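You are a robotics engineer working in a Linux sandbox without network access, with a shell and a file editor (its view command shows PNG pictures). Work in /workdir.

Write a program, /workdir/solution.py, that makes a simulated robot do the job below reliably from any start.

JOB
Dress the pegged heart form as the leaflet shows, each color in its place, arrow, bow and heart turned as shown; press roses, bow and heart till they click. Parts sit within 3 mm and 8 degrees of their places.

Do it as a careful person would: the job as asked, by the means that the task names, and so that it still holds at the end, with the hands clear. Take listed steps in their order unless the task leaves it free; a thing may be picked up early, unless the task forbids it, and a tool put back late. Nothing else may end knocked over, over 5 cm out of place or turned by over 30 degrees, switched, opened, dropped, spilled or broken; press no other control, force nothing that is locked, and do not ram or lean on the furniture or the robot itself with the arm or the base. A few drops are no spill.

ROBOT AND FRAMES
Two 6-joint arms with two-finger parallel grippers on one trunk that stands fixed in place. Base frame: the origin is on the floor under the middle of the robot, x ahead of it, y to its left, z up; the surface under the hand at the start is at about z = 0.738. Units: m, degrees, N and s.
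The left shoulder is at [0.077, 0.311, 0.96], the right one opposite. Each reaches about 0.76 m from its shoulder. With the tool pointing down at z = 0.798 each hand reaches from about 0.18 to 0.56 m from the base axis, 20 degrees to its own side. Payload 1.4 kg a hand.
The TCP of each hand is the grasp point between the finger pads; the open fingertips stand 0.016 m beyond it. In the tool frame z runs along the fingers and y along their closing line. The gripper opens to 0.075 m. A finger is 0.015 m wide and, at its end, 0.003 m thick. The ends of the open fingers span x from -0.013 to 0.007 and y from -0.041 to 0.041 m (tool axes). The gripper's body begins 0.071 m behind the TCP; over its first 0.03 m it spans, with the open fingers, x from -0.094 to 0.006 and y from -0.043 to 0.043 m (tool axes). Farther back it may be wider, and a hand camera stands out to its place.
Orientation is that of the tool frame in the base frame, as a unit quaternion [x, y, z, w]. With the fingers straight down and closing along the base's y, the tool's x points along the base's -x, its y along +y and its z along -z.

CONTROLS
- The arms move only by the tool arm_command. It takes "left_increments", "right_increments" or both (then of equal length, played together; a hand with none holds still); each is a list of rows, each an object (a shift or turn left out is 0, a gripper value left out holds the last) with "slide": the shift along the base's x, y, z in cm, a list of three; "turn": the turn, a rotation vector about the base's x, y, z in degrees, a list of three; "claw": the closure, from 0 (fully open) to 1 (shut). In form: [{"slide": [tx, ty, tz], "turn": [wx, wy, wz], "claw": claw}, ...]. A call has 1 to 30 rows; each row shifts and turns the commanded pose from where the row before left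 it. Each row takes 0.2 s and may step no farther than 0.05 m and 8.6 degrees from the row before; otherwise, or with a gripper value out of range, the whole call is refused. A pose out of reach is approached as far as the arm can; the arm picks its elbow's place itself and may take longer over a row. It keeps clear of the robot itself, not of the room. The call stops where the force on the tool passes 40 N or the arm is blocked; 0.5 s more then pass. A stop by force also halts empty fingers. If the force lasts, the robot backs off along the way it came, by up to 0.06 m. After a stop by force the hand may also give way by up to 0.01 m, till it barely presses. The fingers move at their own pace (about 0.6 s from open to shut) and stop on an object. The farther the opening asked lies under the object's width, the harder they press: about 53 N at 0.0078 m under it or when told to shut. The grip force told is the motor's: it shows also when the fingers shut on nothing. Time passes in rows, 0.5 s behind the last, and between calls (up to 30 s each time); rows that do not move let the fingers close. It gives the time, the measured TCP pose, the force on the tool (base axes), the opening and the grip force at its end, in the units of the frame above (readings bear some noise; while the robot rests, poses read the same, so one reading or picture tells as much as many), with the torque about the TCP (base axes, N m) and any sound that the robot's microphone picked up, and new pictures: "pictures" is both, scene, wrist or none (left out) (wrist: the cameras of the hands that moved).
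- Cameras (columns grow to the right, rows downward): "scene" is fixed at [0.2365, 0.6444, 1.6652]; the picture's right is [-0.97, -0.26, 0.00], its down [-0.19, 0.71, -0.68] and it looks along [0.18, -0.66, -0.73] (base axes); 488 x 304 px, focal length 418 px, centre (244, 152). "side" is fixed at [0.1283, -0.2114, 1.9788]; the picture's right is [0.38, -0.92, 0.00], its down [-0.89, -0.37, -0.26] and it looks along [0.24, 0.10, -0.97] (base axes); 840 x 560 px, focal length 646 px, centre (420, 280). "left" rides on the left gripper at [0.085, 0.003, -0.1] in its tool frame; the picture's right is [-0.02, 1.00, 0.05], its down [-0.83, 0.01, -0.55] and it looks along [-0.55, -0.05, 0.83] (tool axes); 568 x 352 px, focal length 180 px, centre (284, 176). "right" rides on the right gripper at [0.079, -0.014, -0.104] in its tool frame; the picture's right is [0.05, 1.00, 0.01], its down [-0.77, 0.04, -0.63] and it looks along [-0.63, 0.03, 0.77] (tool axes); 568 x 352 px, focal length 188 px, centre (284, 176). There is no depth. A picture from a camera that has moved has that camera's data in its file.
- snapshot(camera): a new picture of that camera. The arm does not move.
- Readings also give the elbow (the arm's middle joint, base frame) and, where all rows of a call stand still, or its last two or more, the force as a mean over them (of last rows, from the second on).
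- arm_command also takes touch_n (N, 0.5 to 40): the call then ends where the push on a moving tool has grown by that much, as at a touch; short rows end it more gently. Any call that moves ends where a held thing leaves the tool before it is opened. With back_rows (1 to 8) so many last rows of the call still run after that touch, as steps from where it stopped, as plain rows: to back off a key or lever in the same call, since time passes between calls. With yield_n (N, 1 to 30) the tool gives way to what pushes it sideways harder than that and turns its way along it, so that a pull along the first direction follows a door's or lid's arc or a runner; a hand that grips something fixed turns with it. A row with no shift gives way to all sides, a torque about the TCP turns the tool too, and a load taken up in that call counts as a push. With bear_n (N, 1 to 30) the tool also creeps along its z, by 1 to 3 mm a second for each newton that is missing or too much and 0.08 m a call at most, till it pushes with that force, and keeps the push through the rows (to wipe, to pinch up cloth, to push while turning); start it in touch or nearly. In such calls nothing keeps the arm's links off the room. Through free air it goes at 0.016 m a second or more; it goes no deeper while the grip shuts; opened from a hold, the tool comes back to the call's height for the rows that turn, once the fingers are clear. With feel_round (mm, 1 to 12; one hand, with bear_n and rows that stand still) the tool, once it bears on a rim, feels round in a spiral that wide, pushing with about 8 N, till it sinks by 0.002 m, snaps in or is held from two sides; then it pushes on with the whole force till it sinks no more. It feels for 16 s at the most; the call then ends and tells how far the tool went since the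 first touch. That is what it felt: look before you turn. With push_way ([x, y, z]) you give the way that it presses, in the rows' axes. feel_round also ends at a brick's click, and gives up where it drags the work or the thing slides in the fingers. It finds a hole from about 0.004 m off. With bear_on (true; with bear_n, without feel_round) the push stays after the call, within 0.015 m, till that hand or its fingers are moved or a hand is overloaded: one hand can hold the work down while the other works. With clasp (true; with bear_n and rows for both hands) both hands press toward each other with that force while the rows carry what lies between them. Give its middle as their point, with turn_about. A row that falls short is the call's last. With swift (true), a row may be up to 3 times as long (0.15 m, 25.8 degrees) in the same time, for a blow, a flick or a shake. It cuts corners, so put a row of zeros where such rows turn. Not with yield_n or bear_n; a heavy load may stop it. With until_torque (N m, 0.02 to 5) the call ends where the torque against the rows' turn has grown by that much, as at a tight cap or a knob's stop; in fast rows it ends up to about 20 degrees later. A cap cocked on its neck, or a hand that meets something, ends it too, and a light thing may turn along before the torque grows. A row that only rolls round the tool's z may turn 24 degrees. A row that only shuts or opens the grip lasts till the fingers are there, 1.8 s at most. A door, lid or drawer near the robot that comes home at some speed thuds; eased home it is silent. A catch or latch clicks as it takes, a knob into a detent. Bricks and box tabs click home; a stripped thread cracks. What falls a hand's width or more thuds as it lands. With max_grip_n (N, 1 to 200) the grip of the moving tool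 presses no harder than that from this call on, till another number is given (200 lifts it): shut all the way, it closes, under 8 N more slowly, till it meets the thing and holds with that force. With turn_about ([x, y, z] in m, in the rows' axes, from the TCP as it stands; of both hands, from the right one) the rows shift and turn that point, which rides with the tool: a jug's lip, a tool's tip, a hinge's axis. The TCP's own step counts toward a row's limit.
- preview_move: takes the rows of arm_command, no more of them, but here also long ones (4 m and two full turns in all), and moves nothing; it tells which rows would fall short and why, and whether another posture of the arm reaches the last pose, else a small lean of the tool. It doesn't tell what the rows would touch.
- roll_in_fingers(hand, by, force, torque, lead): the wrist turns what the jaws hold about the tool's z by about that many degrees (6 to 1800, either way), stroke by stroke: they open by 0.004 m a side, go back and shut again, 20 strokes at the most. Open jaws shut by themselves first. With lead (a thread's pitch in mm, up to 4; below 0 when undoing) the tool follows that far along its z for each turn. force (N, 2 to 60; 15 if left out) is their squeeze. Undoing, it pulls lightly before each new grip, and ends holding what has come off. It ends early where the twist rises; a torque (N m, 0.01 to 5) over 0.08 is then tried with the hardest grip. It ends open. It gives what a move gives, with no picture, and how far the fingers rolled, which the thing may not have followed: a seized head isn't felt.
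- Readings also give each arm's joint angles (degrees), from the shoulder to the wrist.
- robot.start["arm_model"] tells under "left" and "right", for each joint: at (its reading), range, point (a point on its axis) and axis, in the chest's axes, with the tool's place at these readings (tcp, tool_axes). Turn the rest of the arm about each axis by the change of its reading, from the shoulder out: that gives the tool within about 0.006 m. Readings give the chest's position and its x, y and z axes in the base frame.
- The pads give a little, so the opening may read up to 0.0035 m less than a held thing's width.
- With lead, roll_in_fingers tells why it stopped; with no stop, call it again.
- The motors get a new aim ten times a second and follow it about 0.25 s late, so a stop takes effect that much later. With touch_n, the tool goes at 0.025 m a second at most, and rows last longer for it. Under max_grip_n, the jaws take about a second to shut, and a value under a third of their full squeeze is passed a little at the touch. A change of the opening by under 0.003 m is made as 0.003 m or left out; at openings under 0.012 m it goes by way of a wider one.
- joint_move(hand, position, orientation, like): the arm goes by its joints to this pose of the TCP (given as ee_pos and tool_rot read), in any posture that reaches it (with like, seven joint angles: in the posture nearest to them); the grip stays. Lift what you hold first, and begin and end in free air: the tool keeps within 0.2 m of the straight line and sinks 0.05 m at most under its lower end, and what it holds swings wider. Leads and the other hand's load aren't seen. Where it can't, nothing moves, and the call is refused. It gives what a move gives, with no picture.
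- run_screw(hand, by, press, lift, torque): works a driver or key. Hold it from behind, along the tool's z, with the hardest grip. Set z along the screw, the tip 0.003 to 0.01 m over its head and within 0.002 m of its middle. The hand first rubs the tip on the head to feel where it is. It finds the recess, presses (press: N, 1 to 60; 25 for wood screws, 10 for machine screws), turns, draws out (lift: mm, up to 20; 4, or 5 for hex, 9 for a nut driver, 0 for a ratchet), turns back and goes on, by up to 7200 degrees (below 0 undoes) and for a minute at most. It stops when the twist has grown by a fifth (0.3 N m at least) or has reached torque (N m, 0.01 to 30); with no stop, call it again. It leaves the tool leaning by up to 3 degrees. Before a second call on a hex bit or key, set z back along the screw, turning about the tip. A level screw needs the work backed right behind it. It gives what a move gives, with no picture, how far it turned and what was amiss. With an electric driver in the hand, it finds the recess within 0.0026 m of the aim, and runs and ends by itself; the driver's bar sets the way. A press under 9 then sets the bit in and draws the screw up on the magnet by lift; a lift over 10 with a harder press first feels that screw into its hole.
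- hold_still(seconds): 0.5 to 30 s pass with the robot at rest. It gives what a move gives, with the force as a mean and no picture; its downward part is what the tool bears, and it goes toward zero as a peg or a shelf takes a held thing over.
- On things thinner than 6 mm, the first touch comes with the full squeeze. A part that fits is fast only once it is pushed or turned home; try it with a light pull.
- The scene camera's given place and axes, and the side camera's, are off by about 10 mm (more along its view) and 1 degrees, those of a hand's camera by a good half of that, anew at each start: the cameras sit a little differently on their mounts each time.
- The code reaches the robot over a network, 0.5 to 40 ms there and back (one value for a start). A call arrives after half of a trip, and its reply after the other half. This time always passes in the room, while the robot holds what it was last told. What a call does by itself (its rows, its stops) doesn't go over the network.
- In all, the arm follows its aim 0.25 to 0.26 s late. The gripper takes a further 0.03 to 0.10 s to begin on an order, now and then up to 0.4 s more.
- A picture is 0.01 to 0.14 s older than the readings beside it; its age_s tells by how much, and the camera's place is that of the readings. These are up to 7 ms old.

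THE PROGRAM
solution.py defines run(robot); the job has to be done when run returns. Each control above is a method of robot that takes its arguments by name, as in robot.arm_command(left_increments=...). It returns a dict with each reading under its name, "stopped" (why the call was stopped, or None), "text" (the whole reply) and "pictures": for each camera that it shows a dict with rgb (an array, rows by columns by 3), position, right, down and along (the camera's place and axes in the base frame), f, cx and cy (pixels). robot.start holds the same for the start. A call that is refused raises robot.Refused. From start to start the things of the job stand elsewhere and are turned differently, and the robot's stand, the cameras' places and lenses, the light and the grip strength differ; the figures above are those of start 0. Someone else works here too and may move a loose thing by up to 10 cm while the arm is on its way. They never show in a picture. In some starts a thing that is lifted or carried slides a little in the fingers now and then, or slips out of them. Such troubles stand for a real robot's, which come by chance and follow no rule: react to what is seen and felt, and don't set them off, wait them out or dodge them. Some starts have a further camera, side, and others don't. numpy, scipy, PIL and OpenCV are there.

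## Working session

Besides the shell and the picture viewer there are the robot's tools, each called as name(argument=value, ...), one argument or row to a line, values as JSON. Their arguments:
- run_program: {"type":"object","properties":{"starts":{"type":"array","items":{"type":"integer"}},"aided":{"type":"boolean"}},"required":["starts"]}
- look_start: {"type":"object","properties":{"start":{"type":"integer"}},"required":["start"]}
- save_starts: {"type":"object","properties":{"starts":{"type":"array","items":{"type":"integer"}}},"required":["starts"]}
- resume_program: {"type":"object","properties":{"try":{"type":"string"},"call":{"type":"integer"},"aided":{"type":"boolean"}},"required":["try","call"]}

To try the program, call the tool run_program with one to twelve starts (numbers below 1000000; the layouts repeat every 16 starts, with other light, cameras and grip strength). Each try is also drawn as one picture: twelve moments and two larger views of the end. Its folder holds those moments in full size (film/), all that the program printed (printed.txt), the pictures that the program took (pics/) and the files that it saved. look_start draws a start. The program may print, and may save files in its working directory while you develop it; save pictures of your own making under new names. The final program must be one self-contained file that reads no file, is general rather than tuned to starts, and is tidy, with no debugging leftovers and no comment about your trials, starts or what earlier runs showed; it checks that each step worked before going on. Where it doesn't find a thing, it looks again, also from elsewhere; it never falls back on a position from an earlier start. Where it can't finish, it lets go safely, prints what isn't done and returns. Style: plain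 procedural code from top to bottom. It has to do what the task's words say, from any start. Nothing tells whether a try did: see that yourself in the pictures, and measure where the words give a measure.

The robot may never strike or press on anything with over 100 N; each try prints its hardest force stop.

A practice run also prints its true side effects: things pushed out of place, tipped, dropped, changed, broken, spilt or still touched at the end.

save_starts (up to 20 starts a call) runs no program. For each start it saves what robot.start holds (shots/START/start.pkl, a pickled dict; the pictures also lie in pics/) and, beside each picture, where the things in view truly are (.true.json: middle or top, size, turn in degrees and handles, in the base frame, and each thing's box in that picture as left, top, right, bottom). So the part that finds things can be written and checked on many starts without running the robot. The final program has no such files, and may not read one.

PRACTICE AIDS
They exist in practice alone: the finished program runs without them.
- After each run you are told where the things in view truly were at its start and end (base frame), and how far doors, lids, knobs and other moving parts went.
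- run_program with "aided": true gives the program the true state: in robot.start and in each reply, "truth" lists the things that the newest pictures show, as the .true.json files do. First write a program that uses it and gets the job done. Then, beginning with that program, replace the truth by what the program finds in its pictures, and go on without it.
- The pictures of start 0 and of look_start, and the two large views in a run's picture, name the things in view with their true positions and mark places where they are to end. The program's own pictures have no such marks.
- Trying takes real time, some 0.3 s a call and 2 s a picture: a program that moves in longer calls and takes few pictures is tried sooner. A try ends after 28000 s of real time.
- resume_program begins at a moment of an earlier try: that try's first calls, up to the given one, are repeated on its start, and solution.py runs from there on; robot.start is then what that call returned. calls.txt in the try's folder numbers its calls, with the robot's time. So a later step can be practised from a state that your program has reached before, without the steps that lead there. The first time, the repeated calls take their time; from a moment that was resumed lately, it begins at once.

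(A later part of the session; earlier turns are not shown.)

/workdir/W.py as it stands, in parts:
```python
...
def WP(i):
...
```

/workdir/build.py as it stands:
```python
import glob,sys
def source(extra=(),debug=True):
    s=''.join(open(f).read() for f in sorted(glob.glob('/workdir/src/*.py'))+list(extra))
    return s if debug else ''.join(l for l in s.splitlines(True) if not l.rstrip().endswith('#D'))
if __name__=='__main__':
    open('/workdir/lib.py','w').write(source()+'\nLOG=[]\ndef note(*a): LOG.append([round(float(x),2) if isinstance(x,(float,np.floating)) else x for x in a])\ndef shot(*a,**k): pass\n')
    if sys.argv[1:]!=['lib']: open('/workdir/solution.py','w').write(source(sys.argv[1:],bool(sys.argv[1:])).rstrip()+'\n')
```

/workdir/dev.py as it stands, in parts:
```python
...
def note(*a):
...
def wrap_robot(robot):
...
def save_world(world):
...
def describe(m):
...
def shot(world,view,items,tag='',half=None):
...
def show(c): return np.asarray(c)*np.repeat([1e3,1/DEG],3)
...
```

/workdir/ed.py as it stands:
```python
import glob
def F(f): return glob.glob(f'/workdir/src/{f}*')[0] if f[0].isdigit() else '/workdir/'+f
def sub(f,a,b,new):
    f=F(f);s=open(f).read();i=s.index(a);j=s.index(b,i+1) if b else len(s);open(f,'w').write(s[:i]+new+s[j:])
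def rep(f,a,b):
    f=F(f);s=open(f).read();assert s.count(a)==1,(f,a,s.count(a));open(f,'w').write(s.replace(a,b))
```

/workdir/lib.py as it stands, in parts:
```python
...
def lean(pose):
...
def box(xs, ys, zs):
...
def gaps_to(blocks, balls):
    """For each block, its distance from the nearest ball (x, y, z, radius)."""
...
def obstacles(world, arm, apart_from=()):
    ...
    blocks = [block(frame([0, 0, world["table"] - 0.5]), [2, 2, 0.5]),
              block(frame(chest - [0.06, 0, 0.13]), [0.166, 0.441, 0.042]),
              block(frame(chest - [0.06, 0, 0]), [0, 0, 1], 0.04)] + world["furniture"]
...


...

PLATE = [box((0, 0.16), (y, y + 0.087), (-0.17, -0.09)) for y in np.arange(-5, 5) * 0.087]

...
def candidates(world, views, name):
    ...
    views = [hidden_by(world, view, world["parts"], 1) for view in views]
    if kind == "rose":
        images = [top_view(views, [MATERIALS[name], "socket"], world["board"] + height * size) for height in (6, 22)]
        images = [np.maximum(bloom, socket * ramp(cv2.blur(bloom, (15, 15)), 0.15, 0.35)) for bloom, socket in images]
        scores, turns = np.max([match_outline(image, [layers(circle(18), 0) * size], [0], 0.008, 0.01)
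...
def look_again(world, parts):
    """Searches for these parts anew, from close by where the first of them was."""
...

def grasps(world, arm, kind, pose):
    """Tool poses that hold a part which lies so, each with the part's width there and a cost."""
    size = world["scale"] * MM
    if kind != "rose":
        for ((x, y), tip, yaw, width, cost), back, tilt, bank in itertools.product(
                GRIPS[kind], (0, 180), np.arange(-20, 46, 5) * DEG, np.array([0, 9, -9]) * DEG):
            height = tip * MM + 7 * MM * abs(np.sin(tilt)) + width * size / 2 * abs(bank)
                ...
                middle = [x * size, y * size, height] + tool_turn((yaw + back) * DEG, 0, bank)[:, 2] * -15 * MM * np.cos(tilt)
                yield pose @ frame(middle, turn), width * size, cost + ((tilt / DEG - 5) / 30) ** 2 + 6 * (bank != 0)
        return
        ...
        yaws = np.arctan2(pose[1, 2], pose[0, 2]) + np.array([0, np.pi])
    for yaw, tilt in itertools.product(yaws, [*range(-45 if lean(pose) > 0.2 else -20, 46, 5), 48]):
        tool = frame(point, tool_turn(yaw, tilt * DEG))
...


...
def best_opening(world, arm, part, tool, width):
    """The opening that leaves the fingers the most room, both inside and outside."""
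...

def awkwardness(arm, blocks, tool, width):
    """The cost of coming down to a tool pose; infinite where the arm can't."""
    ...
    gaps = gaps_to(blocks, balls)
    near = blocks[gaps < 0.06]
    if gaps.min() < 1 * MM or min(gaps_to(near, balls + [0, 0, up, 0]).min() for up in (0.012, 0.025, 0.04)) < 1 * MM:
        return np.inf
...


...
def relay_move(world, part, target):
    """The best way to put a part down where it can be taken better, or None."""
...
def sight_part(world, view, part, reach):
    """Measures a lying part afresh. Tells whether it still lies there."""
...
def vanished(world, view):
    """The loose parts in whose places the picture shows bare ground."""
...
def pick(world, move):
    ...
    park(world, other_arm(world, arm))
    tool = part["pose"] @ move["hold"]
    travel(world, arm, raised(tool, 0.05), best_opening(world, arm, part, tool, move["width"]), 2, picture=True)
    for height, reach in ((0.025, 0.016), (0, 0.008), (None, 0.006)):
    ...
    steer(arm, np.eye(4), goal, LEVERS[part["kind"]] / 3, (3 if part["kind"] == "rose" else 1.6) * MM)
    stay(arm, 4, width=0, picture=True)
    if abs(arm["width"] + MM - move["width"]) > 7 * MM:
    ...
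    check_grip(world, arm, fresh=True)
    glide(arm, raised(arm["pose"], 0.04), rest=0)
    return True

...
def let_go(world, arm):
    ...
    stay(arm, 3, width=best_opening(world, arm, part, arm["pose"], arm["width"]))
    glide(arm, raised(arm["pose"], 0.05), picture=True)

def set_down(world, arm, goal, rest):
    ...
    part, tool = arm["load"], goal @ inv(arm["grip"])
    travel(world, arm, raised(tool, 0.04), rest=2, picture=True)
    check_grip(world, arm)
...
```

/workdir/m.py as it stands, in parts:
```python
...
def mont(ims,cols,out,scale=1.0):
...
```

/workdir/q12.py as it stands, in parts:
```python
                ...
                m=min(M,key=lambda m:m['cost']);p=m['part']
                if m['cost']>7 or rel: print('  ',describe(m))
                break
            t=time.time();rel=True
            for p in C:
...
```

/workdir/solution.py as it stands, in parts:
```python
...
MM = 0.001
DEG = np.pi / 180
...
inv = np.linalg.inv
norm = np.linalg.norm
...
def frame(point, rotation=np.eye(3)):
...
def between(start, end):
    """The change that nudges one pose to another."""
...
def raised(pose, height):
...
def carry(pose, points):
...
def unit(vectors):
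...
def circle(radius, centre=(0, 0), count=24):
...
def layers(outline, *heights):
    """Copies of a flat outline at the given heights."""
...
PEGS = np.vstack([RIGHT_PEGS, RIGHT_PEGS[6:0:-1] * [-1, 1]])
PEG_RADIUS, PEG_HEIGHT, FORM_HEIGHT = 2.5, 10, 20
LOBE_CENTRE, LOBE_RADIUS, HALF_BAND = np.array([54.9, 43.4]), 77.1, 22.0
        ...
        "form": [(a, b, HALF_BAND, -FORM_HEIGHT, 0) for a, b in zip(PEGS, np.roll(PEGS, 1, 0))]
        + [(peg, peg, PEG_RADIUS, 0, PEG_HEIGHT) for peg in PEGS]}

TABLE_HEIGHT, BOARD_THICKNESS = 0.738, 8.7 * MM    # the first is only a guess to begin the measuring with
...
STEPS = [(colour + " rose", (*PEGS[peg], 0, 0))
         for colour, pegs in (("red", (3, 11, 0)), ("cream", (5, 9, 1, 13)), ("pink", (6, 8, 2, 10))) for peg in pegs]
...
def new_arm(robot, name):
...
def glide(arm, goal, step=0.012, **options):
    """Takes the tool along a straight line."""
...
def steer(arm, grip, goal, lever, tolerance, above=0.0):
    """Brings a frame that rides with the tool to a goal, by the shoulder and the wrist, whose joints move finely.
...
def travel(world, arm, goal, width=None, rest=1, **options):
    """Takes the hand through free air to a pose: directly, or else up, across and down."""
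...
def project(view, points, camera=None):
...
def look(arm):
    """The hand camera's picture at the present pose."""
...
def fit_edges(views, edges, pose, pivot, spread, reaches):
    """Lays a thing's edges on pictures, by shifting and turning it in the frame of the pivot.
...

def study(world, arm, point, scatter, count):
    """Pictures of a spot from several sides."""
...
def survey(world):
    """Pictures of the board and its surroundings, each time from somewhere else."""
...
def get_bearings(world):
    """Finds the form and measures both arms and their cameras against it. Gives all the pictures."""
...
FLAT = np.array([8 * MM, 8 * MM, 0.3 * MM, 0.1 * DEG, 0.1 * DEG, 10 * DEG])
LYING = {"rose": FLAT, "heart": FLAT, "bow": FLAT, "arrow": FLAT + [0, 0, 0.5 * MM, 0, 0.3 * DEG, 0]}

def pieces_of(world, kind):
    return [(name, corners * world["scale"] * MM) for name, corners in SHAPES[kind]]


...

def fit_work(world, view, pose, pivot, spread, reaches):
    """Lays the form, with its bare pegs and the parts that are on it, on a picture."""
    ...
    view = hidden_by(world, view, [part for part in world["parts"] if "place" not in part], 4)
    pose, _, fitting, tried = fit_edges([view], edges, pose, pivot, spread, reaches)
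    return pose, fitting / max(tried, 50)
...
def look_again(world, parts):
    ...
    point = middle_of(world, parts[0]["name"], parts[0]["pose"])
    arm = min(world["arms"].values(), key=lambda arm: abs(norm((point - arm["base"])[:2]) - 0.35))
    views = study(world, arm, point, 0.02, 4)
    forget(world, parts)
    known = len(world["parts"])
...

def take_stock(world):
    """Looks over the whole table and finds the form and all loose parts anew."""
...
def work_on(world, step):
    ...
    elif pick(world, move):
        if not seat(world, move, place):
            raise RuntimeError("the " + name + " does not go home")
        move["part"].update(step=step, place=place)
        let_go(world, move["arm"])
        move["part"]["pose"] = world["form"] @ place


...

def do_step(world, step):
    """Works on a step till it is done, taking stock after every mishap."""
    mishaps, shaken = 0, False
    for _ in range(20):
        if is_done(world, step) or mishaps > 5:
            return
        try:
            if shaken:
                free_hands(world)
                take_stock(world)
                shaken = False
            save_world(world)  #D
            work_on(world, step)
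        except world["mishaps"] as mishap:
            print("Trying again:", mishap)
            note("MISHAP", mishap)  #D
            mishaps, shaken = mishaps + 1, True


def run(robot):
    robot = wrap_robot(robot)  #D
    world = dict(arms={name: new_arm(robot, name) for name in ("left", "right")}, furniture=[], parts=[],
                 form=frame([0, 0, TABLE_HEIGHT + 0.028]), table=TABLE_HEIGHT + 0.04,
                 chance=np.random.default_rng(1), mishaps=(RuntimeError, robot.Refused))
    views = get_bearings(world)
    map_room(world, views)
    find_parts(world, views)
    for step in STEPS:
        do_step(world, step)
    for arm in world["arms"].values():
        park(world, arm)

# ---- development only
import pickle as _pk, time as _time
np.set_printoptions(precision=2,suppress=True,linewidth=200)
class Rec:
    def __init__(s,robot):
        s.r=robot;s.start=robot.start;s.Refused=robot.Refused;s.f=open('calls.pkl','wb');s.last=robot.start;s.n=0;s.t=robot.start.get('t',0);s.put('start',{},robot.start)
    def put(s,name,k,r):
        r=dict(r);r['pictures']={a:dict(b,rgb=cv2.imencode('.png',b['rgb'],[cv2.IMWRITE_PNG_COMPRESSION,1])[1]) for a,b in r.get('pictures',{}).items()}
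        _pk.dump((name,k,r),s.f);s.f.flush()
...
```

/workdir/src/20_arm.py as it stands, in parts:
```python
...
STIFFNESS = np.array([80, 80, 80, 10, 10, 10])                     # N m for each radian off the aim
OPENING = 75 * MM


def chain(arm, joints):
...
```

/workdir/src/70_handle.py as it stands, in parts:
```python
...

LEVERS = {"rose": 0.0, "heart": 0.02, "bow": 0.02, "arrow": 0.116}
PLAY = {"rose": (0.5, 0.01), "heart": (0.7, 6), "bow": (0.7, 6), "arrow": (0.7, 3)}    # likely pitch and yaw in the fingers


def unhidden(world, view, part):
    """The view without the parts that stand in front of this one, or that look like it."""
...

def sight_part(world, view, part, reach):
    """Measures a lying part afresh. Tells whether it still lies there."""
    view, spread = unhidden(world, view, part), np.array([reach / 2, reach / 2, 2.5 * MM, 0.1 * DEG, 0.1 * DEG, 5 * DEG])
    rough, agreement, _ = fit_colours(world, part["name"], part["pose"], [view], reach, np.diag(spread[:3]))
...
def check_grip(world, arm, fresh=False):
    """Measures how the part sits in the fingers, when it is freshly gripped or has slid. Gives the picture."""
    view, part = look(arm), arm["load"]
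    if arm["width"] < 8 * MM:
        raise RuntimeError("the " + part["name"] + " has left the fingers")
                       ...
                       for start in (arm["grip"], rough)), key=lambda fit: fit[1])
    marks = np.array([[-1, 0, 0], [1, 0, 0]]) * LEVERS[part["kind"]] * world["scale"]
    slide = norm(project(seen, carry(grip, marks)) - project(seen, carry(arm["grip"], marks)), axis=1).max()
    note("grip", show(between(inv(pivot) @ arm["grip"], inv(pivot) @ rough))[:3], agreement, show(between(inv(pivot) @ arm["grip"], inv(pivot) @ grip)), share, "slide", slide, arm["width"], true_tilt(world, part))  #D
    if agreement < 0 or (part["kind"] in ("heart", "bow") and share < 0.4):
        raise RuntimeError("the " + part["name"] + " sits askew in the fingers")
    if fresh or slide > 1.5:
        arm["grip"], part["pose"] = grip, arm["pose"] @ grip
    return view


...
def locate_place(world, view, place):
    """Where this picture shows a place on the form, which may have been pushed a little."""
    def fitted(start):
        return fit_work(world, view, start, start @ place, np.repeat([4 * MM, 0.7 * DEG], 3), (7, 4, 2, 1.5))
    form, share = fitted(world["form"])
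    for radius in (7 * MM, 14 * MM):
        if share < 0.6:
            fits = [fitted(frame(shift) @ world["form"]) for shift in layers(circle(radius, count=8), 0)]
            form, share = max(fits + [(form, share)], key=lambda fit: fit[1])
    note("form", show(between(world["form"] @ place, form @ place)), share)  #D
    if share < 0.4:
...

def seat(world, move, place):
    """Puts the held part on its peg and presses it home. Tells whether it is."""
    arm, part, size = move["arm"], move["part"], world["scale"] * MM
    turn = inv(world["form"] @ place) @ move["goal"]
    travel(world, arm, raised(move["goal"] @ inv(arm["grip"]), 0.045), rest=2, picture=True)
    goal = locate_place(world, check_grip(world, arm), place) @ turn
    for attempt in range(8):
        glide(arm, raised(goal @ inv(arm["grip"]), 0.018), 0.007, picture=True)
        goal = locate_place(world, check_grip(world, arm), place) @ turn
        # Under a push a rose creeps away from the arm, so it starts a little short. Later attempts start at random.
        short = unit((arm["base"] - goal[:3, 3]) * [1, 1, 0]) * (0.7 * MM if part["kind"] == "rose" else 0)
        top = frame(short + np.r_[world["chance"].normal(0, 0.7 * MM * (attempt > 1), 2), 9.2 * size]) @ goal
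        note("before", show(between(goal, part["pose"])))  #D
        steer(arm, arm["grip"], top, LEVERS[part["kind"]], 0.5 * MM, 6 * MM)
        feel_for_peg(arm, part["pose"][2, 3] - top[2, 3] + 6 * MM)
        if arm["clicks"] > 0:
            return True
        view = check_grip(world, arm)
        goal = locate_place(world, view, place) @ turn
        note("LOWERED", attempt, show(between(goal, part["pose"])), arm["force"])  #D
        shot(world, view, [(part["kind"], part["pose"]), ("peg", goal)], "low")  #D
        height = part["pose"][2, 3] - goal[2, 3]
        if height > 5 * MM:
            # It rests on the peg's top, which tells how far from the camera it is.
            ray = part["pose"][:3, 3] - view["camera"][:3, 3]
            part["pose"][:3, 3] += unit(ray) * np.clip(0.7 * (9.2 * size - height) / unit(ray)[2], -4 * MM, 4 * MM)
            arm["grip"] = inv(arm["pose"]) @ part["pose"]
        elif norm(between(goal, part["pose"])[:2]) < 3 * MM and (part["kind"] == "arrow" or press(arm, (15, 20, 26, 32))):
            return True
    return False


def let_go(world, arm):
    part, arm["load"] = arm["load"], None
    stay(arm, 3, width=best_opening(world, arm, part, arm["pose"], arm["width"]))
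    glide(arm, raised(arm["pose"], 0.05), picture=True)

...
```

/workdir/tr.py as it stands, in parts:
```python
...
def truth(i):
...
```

```bash
cd /workdir && grep -h mounted runs/020_start*/log.txt | awk '{print $NF,$3}' | sort -n | head -8 | tr '\n' ';'; grep -h 'form again' runs/020_start*/log.txt; python3 - <<'X'
from ed import *
rep('70','''    """Measures how the part sits in the fingers, when it is freshly gripped or has slid. Gives the picture."""''',
'''    """Measures how the part sits in the fingers, when it is freshly gripped or has slid.

    Gives the picture, and whether the part was seen well in it."""''')
rep('70','''    if agreement < 0 or (part["kind"] in ("heart", "bow") and share < 0.4):
        raise RuntimeError("the " + part["name"] + " sits askew in the fingers")
''','')
rep('70','''        arm["grip"], part["pose"] = grip, arm["pose"] @ grip
    return view
''','''        arm["grip"], part["pose"] = grip, arm["pose"] @ grip
    return view, agreement > 0.1 and (part["kind"] == "rose" or share > 0.4)
''')
rep('70','''    marks = np.array([[-1, 0, 0], [1, 0, 0]]) * LEVERS[part["kind"]] * world["scale"]
    slide = norm(project(seen, carry(grip, marks)) - project(seen, carry(arm["grip"], marks)), axis=1).max()
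''','''    slide = norm(project(seen, ends_of(world, part, grip)) - project(seen, ends_of(world, part, arm["grip"])), axis=1).max()
''')
rep('70','''def unhidden(''','''def ends_of(world, part, pose):
    return carry(pose, np.array([[-1, 0, 0], [1, 0, 0]]) * LEVERS[part["kind"]] * world["scale"])


def unhidden(''')
sub('70','def seat(','def let_go(','''def seat(world, move, place):
    """Puts the held part on its peg and presses it home."""
    arm, part, size = move["arm"], move["part"], world["scale"] * MM
    place = place @ inv(world["form"] @ place) @ move["goal"]
    travel(world, arm, raised(move["goal"] @ inv(arm["grip"]), 0.045), rest=2, picture=True)
    view, clear = check_grip(world, arm)
    if not clear:
        raise RuntimeError("the " + part["name"] + " sits askew in the fingers")
    goal = locate_place(world, view, place)
    for attempt in range(8):
        glide(arm, raised(goal @ inv(arm["grip"]), 0.018), 0.007, picture=True)
        goal = locate_place(world, check_grip(world, arm)[0], place)
        # Under a push a rose creeps away from the arm, so it starts a little short. Later attempts start at random.
        short = unit((arm["base"] - goal[:3, 3]) * [1, 1, 0]) * (0.7 * MM if part["kind"] == "rose" else 0)
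        top = frame(short + np.r_[world["chance"].normal(0, 0.7 * MM * (attempt > 1), 2), PEG_TOP * size]) @ goal
        note("before", show(between(goal, part["pose"])))  #D
        steer(arm, arm["grip"], top, LEVERS[part["kind"]], 0.5 * MM, 6 * MM)
        feel_for_peg(arm, part["pose"][2, 3] - top[2, 3] + 6 * MM)
        if arm["clicks"] > 0:
            return
        view = check_grip(world, arm)[0]
        goal = locate_place(world, view, place)
        note("LOWERED", attempt, show(between(goal, part["pose"])), arm["force"])  #D
        shot(world, view, [(part["kind"], part["pose"]), ("peg", goal)], "low")  #D
        misses = ends_of(world, part, part["pose"]) - ends_of(world, part, goal)
        if misses[:, 2].max() > 4.5 * MM:
            # It rests on the peg's top, which tells how far from the camera it is.
            ray = unit(part["pose"][:3, 3] - view["camera"][:3, 3])
            part["pose"][:3, 3] += ray * np.clip(0.7 * (PEG_TOP * size - misses[:, 2].max()) / ray[2], -3 * MM, 3 * MM)
            arm["grip"] = inv(arm["pose"]) @ part["pose"]
        elif norm(misses[:, :2].mean(0)) < 3 * MM and (part["kind"] == "arrow" or press(arm, (15, 20, 26, 32))):
            return
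    raise RuntimeError("the " + part["name"] + " does not go home")


''')
rep('70','''    place = place @ inv(world["form"] @ place) @ move["goal"]
''','''    place = inv(world["form"]) @ move["goal"]
''')
rep('70','def seat(world, move, place):','def seat(world, move):')
rep('15','PEG_RADIUS, PEG_HEIGHT, FORM_HEIGHT = 2.5, 10, 20','PEG_RADIUS, PEG_TOP, FORM_HEIGHT = 2.5, 9.2, 20')
rep('15','PEG_RADIUS, 0, PEG_HEIGHT)','PEG_RADIUS, 0, PEG_TOP)')
rep('80','''        if not seat(world, move, place):
            raise RuntimeError("the " + name + " does not go home")
        move["part"].update(step=step, place=place)
        let_go(world, move["arm"])
        move["part"]["pose"] = world["form"] @ place
''','''        seat(world, move)
        move["part"].update(step=step, place=place)
        let_go(world, move["arm"])
        move["part"]["pose"] = world["form"] @ place
        if is_astray(world, [look(move["arm"])], move["part"]):
            raise RuntimeError("the " + name + " is not seen in its place")
''')
# move helpers
s=open('src/70_handle.py').read()
i=s.index('def ends_of');j=s.index('def sight_part');blk=s[i:j];open('src/70_handle.py','w').write(s[:i]+s[j:])
rep('70','LEVERS = {"rose": 0.0, "heart": 0.02, "bow": 0.02, "arrow": 0.116}\n','')
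rep('50','''

def pieces_of(''','''LEVERS = {"rose": 0.0, "heart": 0.02, "bow": 0.02, "arrow": 0.116}    # how far out a part's heading matters


def pieces_of(''')
rep('50','def fit_work(',blk+'def fit_work(')
sub('55','def take_stock(',None,'''def is_astray(world, views, part):
    """Whether the pictures show that a mounted part is not in its place, or the arrow not on both its pegs."""
    views, misses = best_views(views, middle_of(world, part["name"], part["pose"]), 4), []
    for view in views if part["kind"] == "arrow" else ():
        others = dict(world, parts=[each if each is not part else dict(kind="arrow", pose=part["pose"]) for each in world["parts"]])
        goal = fit_work(others, view, world["form"], part["pose"])[0] @ part["place"]
        pose = fit_part(world, "arrow", goal, [unhidden(world, view, part)], FLAT, (7, 4, 2, 1.5))[0]
        misses.append(norm(ends_of(world, part, pose) - ends_of(world, part, goal), axis=1).max())
    agreement = fit_colours(world, part["name"], part["pose"], views, 0.006)[1]
    note("mounted", part["name"], len(views), np.array(misses) / MM, agreement)  #D
    return bool(views) and (agreement < -0.1 or np.median(misses or [0]) > 4 * MM)


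def take_stock(world):
    """Looks over the whole table and finds the form and all loose parts anew."""
    views = survey(world)
    find_form_again(world, views)
    forget(world, loose_parts(world))
    forget(world, [part for part in world["parts"] if is_astray(world, views, part)])
    find_parts(world, views)
''')
rep('50','def fit_work(world, view, pose, pivot, spread, reaches):','def fit_work(world, view, pose, pivot):')
rep('50','fit_edges([view], edges, pose, pivot, spread, reaches)','fit_edges([view], edges, pose, pivot, np.repeat([4 * MM, 0.7 * DEG], 3), (7, 4, 2, 1.5))')
rep('70','''    def fitted(start):
        return fit_work(world, view, start, start @ place, np.repeat([4 * MM, 0.7 * DEG], 3), (7, 4, 2, 1.5))
    form, share = fitted(world["form"])
    for radius in (7 * MM, 14 * MM):
        if share < 0.6:
            fits = [fitted(frame(shift) @ world["form"]) for shift in layers(circle(radius, count=8), 0)]
            form, share = max(fits + [(form, share)], key=lambda fit: fit[1])
''','''    form, share = fit_work(world, view, world["form"], world["form"] @ place)
    for radius in (7 * MM, 14 * MM):
        if share < 0.6:
            starts = [frame(shift) @ world["form"] for shift in layers(circle(radius, count=8), 0)]
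            form, share = max([fit_work(world, view, start, start @ place) for start in starts] + [(form, share)],
                              key=lambda fit: fit[1])
''')
rep('70','np.array([reach / 2, reach / 2, 2.5 * MM, 0.1 * DEG, 0.1 * DEG, 5 * DEG])','np.r_[reach / 2, reach / 2, 2.5 * MM, LYING[part["kind"]][3:5], 5 * DEG]')
sub('80','def do_step(',None,'''def do_step(world, step):
    """Works on a step till it is done, taking stock after every mishap."""
    mishaps = 0
    for _ in range(25):
        try:
            if world["shaken"]:
                free_hands(world)
                take_stock(world)
                world["shaken"] = False
            if is_done(world, step) or mishaps > 5:
                return
            save_world(world)  #D
            work_on(world, step)
        except world["mishaps"] as mishap:
            print("Trying again:", mishap)
            note("MISHAP", mishap)  #D
            mishaps, world["shaken"] = mishaps + 1, True


def explore(world):
    """Measures the arms and finds form, board, leaflet and parts."""
    views = get_bearings(world)
    map_room(world, views)
    find_parts(world, views)


def dress_form(world):
    """Takes the leaflet's steps in their order and then looks the work over; what is amiss is done again."""
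    for _ in range(2):
        for step in STEPS:
            if step[0] != "heart" or any(part["kind"] == "arrow" and "place" in part for part in world["parts"]):
                do_step(world, step)
        middle = world["form"][:3, 3]
        views = study(world, nearest_arm(world, middle), middle, 0.05, 5)
        forget(world, [part for part in world["parts"] if "place" in part and is_astray(world, views, part)])
        if all(is_done(world, step) for step in STEPS):
            return
        world["shaken"] = True


def attempt(world, action, *arguments):
    """Tries an action up to three times. Tells whether it went through."""
    for _ in range(3):
        try:
            action(world, *arguments)
            return True
        except world["mishaps"] as mishap:
            print("Held up:", mishap)
    return False


def run(robot):
    robot = wrap_robot(robot)  #D
    world = dict(arms={name: new_arm(robot, name) for name in ("left", "right")}, furniture=[], parts=[],
                 form=frame([0, 0, TABLE_HEIGHT + 0.028]), table=TABLE_HEIGHT + 0.04, shaken=False,
                 chance=np.random.default_rng(1), mishaps=(RuntimeError, robot.Refused))
    if attempt(world, explore):
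        attempt(world, dress_form)
        attempt(world, free_hands)
    for arm in world["arms"].values():
        attempt(world, park, arm)
    undone = [step[0] for step in STEPS if not is_done(world, step)]
    print("Not done: " + ", ".join(undone) if undone else "The form is dressed.")
''')
rep('55','''    arm = min(world["arms"].values(), key=lambda arm: abs(norm((point - arm["base"])[:2]) - 0.35))
    views = study(world, arm, point, 0.02, 4)
''','''    views = study(world, nearest_arm(world, point), point, 0.02, 4)
''')
rep('45','def study(','''def nearest_arm(world, point):
    """The arm that can best look at a point."""
    return min(world["arms"].values(), key=lambda arm: abs(norm((point - arm["base"])[:2]) - 0.35))


def study(''')
X
grep -n "PEG_HEIGHT\|fit_work" src/*; python3 build.py lib; python3 build.py dev.py; python3 -m pyflakes solution.py 2>/dev/null | head; (/usr/bin/time -v python3 q8.py 0 2>&1 | grep -E 'rose|Maximum res')
```

```text
0.4037 mounted;0.4117 mounted;0.4161 mounted;0.4184 mounted;0.4386 mounted;0.4432 mounted;0.4555 mounted;0.4555 mounted;[172 344] form again 0.3652 [-0.09 -3.42  0.    0.    0.    0.  ]
[540 1217] form again 0.2426 [ 2.41 -3.42  0.    0.    0.    0.  ]
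[452 1071] form again 0.351 [11.93 -2.99  0.    0.    0.   -1.5 ]
[487 1116] form again 0.1849 [-2.2   0.27  0.    0.    0.    1.5 ]
[540 1230] form again 0.1379 [-2.2   0.27  0.    0.    0.    1.5 ]
[624 1467] form again 0.1414 [-2.2   0.27  0.    0.    0.    1.5 ]
[472 1004] form again 0.2254 [ 0.75 -2.9   0.    0.    0.    0.  ]
[562 1253] form again 0.235 [ 3.25 -0.4   0.    0.    0.    0.  ]
src/50_parts.py:98:def fit_work(world, view, pose, pivot):
src/55_find.py:234:        goal = fit_work(others, view, world["form"], part["pose"])[0] @ part["place"]
src/70_handle.py:81:    form, share = fit_work(world, view, world["form"], world["form"] @ place)
src/70_handle.py:85:            form, share = max([fit_work(world, view, start, start @ place) for start in starts] + [(form, share)],
```

```bash
cd /workdir && python3 - <<'X'
from ed import *
rep('80','''        for step in STEPS:
            if step[0] != "heart" or any(part["kind"] == "arrow" and "place" in part for part in world["parts"]):
                do_step(world, step)
''','''        if not all(do_step(world, step) for step in STEPS):
            return
''')
rep('80','''    """Works on a step till it is done, taking stock after every mishap."""
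    mishaps = 0
    for _ in range(25):''','''    """Works on a step, taking stock after every mishap. Tells whether it got done."""
    for _ in range(16):''')
rep('80','''            if is_done(world, step) or mishaps > 5:
                return
''','''            if is_done(world, step):
                return True
''')
rep('80','''            mishaps, world["shaken"] = mishaps + 1, True
''','''            world["shaken"] = True
    return False
''')
rep('60','np.array([0, 9, -9]) * DEG):','np.array(BANKS[kind]) * DEG):')
rep('60','+ 6 * (bank != 0)','+ abs(bank / DEG) / 1.5')
rep('60','''

def grasps(''','''BANKS = {"heart": (0,), "bow": (0, 15, -15, 20, -20), "arrow": (0, 9, -9)}    # banked, the hand reaches farther


def grasps(''')
rep('60','''    if kind == "rose":
        return grip
''','''    if kind in ("rose", "bow"):
        return grip
''')
rep('q12.py',"                if m['cost']>7 or rel: print('  ',describe(m))\n                break","""                if m['cost']>7 or rel: print('  ',describe(m))
                if m['cost']>7 and (e:=relay_move(w,p,Q)) and e['cost']+3<m['cost']: print('   easier',describe(e));p['pose']=e['rest'];rel=True;continue
                break""")
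X
python3 build.py lib; python3 - <<'X'
import sys,resource;sys.argv=['','0'];exec(open('q8.py').read());print(resource.getrusage(0).ru_maxrss/1e3)
X
(python3 q12.py 6 0 1 2 3 4 5 7 > /tmp/a.txt 2>&1 &  python3 q12.py 8 9 10 11 12 13 14 15 > /tmp/b.txt 2>&1; wait); cat /tmp/a.txt /tmp/b.txt
```

```text
0 14 14 arrow[2 0 0] bow[2 2 0] heart[7 0 1] rose[5. 0. 0.] | [0.77] [0.64] [0.68] [0.78] 0.09 [0.0, 0.94] 9
322.336
## 6
   arrow [ 62.1  -45.74] R tilt22>20 roll70>-84 w17 x-48 bank-9 =9.4
   bow [ 62.23 -29.78] R tilt24>24 roll64>63 w22 x-1 bank-15 =15.9
## 0
## 1
   relay pink rose [63.74 10.6 ] L tilt48>42 roll-0>-1 =1.2 6 4 s
   pink rose [44.23  0.58] R tilt20>20 roll-13>-43 =0.6
## 2
   relay cream rose [64.36  8.33] L tilt48>42 roll-26>-0 =2.9 6 5 s
   cream rose [ 43.12 -10.34] R tilt20>20 roll-2>-32 =0.9
## 3
   relay pink rose [39.1  36.22] L tilt48>-48 roll73>40 =5.8 84 14 s
   relay pink rose [35.76 22.29] R tilt48>-8 roll-3>21 =1.8 6 6 s
   pink rose [ 37.14 -11.3 ] L tilt20>20 roll2>16 =1.0
   heart [ 20.94 -34.68] R tilt-15>-15 roll48>-107 w45 x-0 bank0 =10.5
   easier heart [ 20.94 -34.68] R tilt-20>-20 roll15>2 w44 x6 bank0 =3.0
   heart [ 29.18 -46.03] R tilt-0>-0 roll84>-70 w44 x-6 bank0 =1.2
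## 4
## 5
## 7
## 8
   relay red rose [19.09 27.25] L tilt-20>-14 roll18>43 =4.8 6 6 s
   red rose [41.61 35.54] L tilt25>25 roll2>1 =0.8
   bow [ 66.71 -15.57] R tilt-5>-5 roll93>103 w21 x1 bank-20 =22.3
   easier bow [ 66.71 -15.57] R tilt35>35 roll-7>-11 w70 x-0 bank0 =8.5
   bow [36.6  23.25] L tilt25>25 roll-25>-21 w21 x0 bank0 =3.9
## 9
## 10
   NO pink rose [ 0.17 -0.03] 0
## 11
   relay cream rose [25.9  27.41] L tilt-45>48 roll24>-100 =6.1 87 11 s
   relay cream rose [31.9  17.85] R tilt45>-11 roll12>90 =1.5 6 5 s
   cream rose [33.38  8.65] R tilt20>20 roll-0>14 =0.6
   bow [ 60.97 -35.44] R tilt35>35 roll79>67 w21 x-0 bank0 =13.8
   easier bow [ 60.97 -35.44] R tilt25>25 roll-1>-63 w69 x-0 bank0 =10.3
   bow [36.5  11.89] R tilt30>30 roll13>67 w21 x-0 bank0 =6.0
## 12
   relay red rose [42.83 14.81] L tilt48>-48 roll2>42 =5.0 84 13 s
   relay red rose [38.28 21.54] R tilt48>-8 roll-1>0 =4.2 6 6 s
   red rose [ 40.72 -30.69] R tilt20>20 roll0>-94 =2.8
   relay cream rose [56.75  9.02] L tilt48>-8 roll1>-42 =2.7 6 9 s
   cream rose [32.39 -1.1 ] R tilt20>20 roll-0>31 =1.6
## 13
   relay red rose [36.26 12.09] L tilt45>-48 roll26>33 =5.9 87 20 s
   relay red rose [31.06 19.06] R tilt45>-11 roll-14>-65 =7.6 6 6 s
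   red rose [39.49  1.2 ] L tilt45>45 roll-5>-66 =6.3
   relay cream rose [52.4   8.89] L tilt48>-48 roll-4>70 =5.5 84 14 s
   relay cream rose [41.48  1.21] R tilt30>-26 roll18>-57 =5.0 6 7 s
   cream rose [36.13 -7.52] R tilt10>10 roll0>28 =4.0
## 14
## 15
   relay arrow [ 51.92 -60.03] R tilt28>30 roll-14>65 w16 x65 bank-0 =10.3 0 129 s
   arrow [ 57.19 -55.59] R tilt-15>-15 roll-113>-51 w16 x25 bank0 =7.7
```

```bash
cd /workdir && python3 - <<'X'
from W import *
for i in (10,26):
    print([(t['centre'],t['size']) for t in truth(i) if 'rose' in t['name'] and t['centre'][0]<.27])
w=WP(10);p=min(w['parts'],key=lambda p:p['pose'][0,3]);print(p['pose'][:3,3]*1000,w['table'],w['table outline'][:,0].min())
V=best_views(w['views'],p['pose'][:3,3]+[0,0,.02],2)
mont([v['rgb'] for v in V]+['shots/10/pics/000_scene.png'],3,'v/m.png')
X
```

```text
[([0.182, -0.031, 0.762], [0.043, 0.043, 0.037]), ([0.231, 0.081, 0.762], [0.043, 0.043, 0.037]), ([0.269, 0.002, 0.762], [0.043, 0.043, 0.037])]
[([0.182, -0.031, 0.762], [0.043, 0.043, 0.037]), ([0.231, 0.081, 0.762], [0.043, 0.043, 0.037]), ([0.269, 0.002, 0.762], [0.043, 0.043, 0.037])]
[173.31 -30.81 747.09] 0.7383939743813493 0.1325
```

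View /workdir/v/m.png

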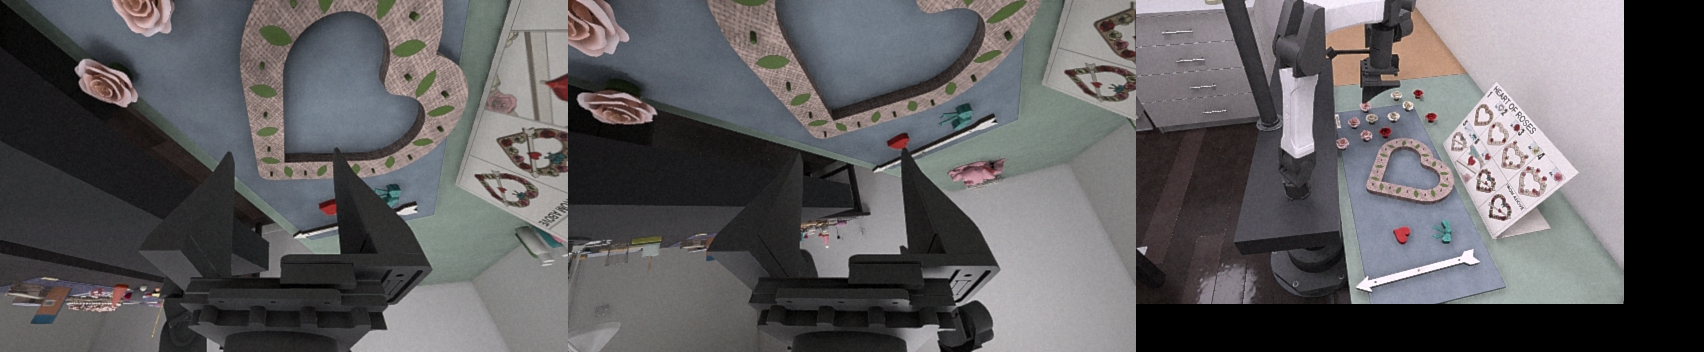

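```bash
cd /workdir && python3 - <<'X'
from ed import *
rep('60','''[*range(-45 if lean(pose) > 0.2 else -20, 46, 5), 48]''','''[-45, -38, -30, *range(-20, 46, 5), 48]''')
rep('60','''def awkwardness(''','''def withdrawn(tool, height):
    """The tool pose lifted, and if it is close to the robot's base plate, also moved away from that."""
    return frame([height * (tool[0, 3] < PLATE_FRONT + 0.035), 0, height]) @ tool


def awkwardness(''')
rep('60','''    near = blocks[gaps < 0.06]
    if gaps.min() < 1 * MM or min(gaps_to(near, balls + [0, 0, up, 0]).min() for up in (0.012, 0.025, 0.04)) < 1 * MM:''',
'''    near, lifts = blocks[gaps < 0.06], [(withdrawn(tool, height) - tool)[:, 3] for height in (0.012, 0.025, 0.04)]
    if gaps.min() < 1 * MM or min(gaps_to(near, balls + lift).min() for lift in lifts) < 1 * MM:''')
rep('30','''PLATE = [box((0, 0.16), (y''','''PLATE = [box((0, PLATE_FRONT), (y''')
rep('25','[0.166, 0.441, 0.042]','[PLATE_FRONT + 6 * MM, 0.441, 0.042]')
rep('20','OPENING = 75 * MM\n','OPENING = 75 * MM\nPLATE_FRONT = 0.16                                                 # of the plate on which the arms stand\n')
sub('70','''    tool = part["pose"] @ move["hold"]
    travel''','''    stay(arm, 4, width=0''','''    tool, lever = part["pose"] @ move["hold"], LEVERS[part["kind"]] / 3
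    travel(world, arm, withdrawn(tool, 0.05), best_opening(world, arm, part, tool, move["width"]), 2, picture=True)
    # Where the open fingers barely fit round the part, they halt over it to take aim.
    halt = 0.017 * (move["width"] > OPENING - 0.012)
    for height, reach in ((0.025, 0.016), (halt, 0.008), (None, 0.006)):
        view = look(arm)
        gone = vanished(world, view) if sight_part(world, view, part, reach) else [part]
        if gone:
            note("GONE", [each["name"] for each in gone])  #D
            look_again(world, gone)
            return False
        tool = part["pose"] @ move["hold"]
        if height is not None:
            glide(arm, withdrawn(tool, height), 0.007, rest=2, picture=True)
    note("down", show(between(tool, arm["pose"])))  #D
    if halt:
        steer(arm, np.eye(4), raised(tool, halt), lever, 0.8 * MM)
    steer(arm, np.eye(4), tool, lever, (3 if part["kind"] == "rose" else 1.6) * MM)
''')
rep('70','''glide(arm, raised(arm["pose"], 0.04), rest=0)''','''glide(arm, withdrawn(arm["pose"], 0.04), rest=0)''')
rep('70','''glide(arm, raised(arm["pose"], 0.05), picture=True)''','''glide(arm, withdrawn(arm["pose"], 0.05), picture=True)''')
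rep('70','''travel(world, arm, raised(tool, 0.04), rest=2, picture=True)''','''travel(world, arm, withdrawn(tool, 0.04), rest=2, picture=True)''')
X
python3 build.py lib; python3 q12.py 10; python3 build.py dev.py
```

```text
## 10
   relay pink rose [17.33 -3.08] L tilt-20>-14 roll57>-2 =3.5 6 8 s
   pink rose [25.69  8.68] R tilt20>20 roll15>-29 =1.2
```

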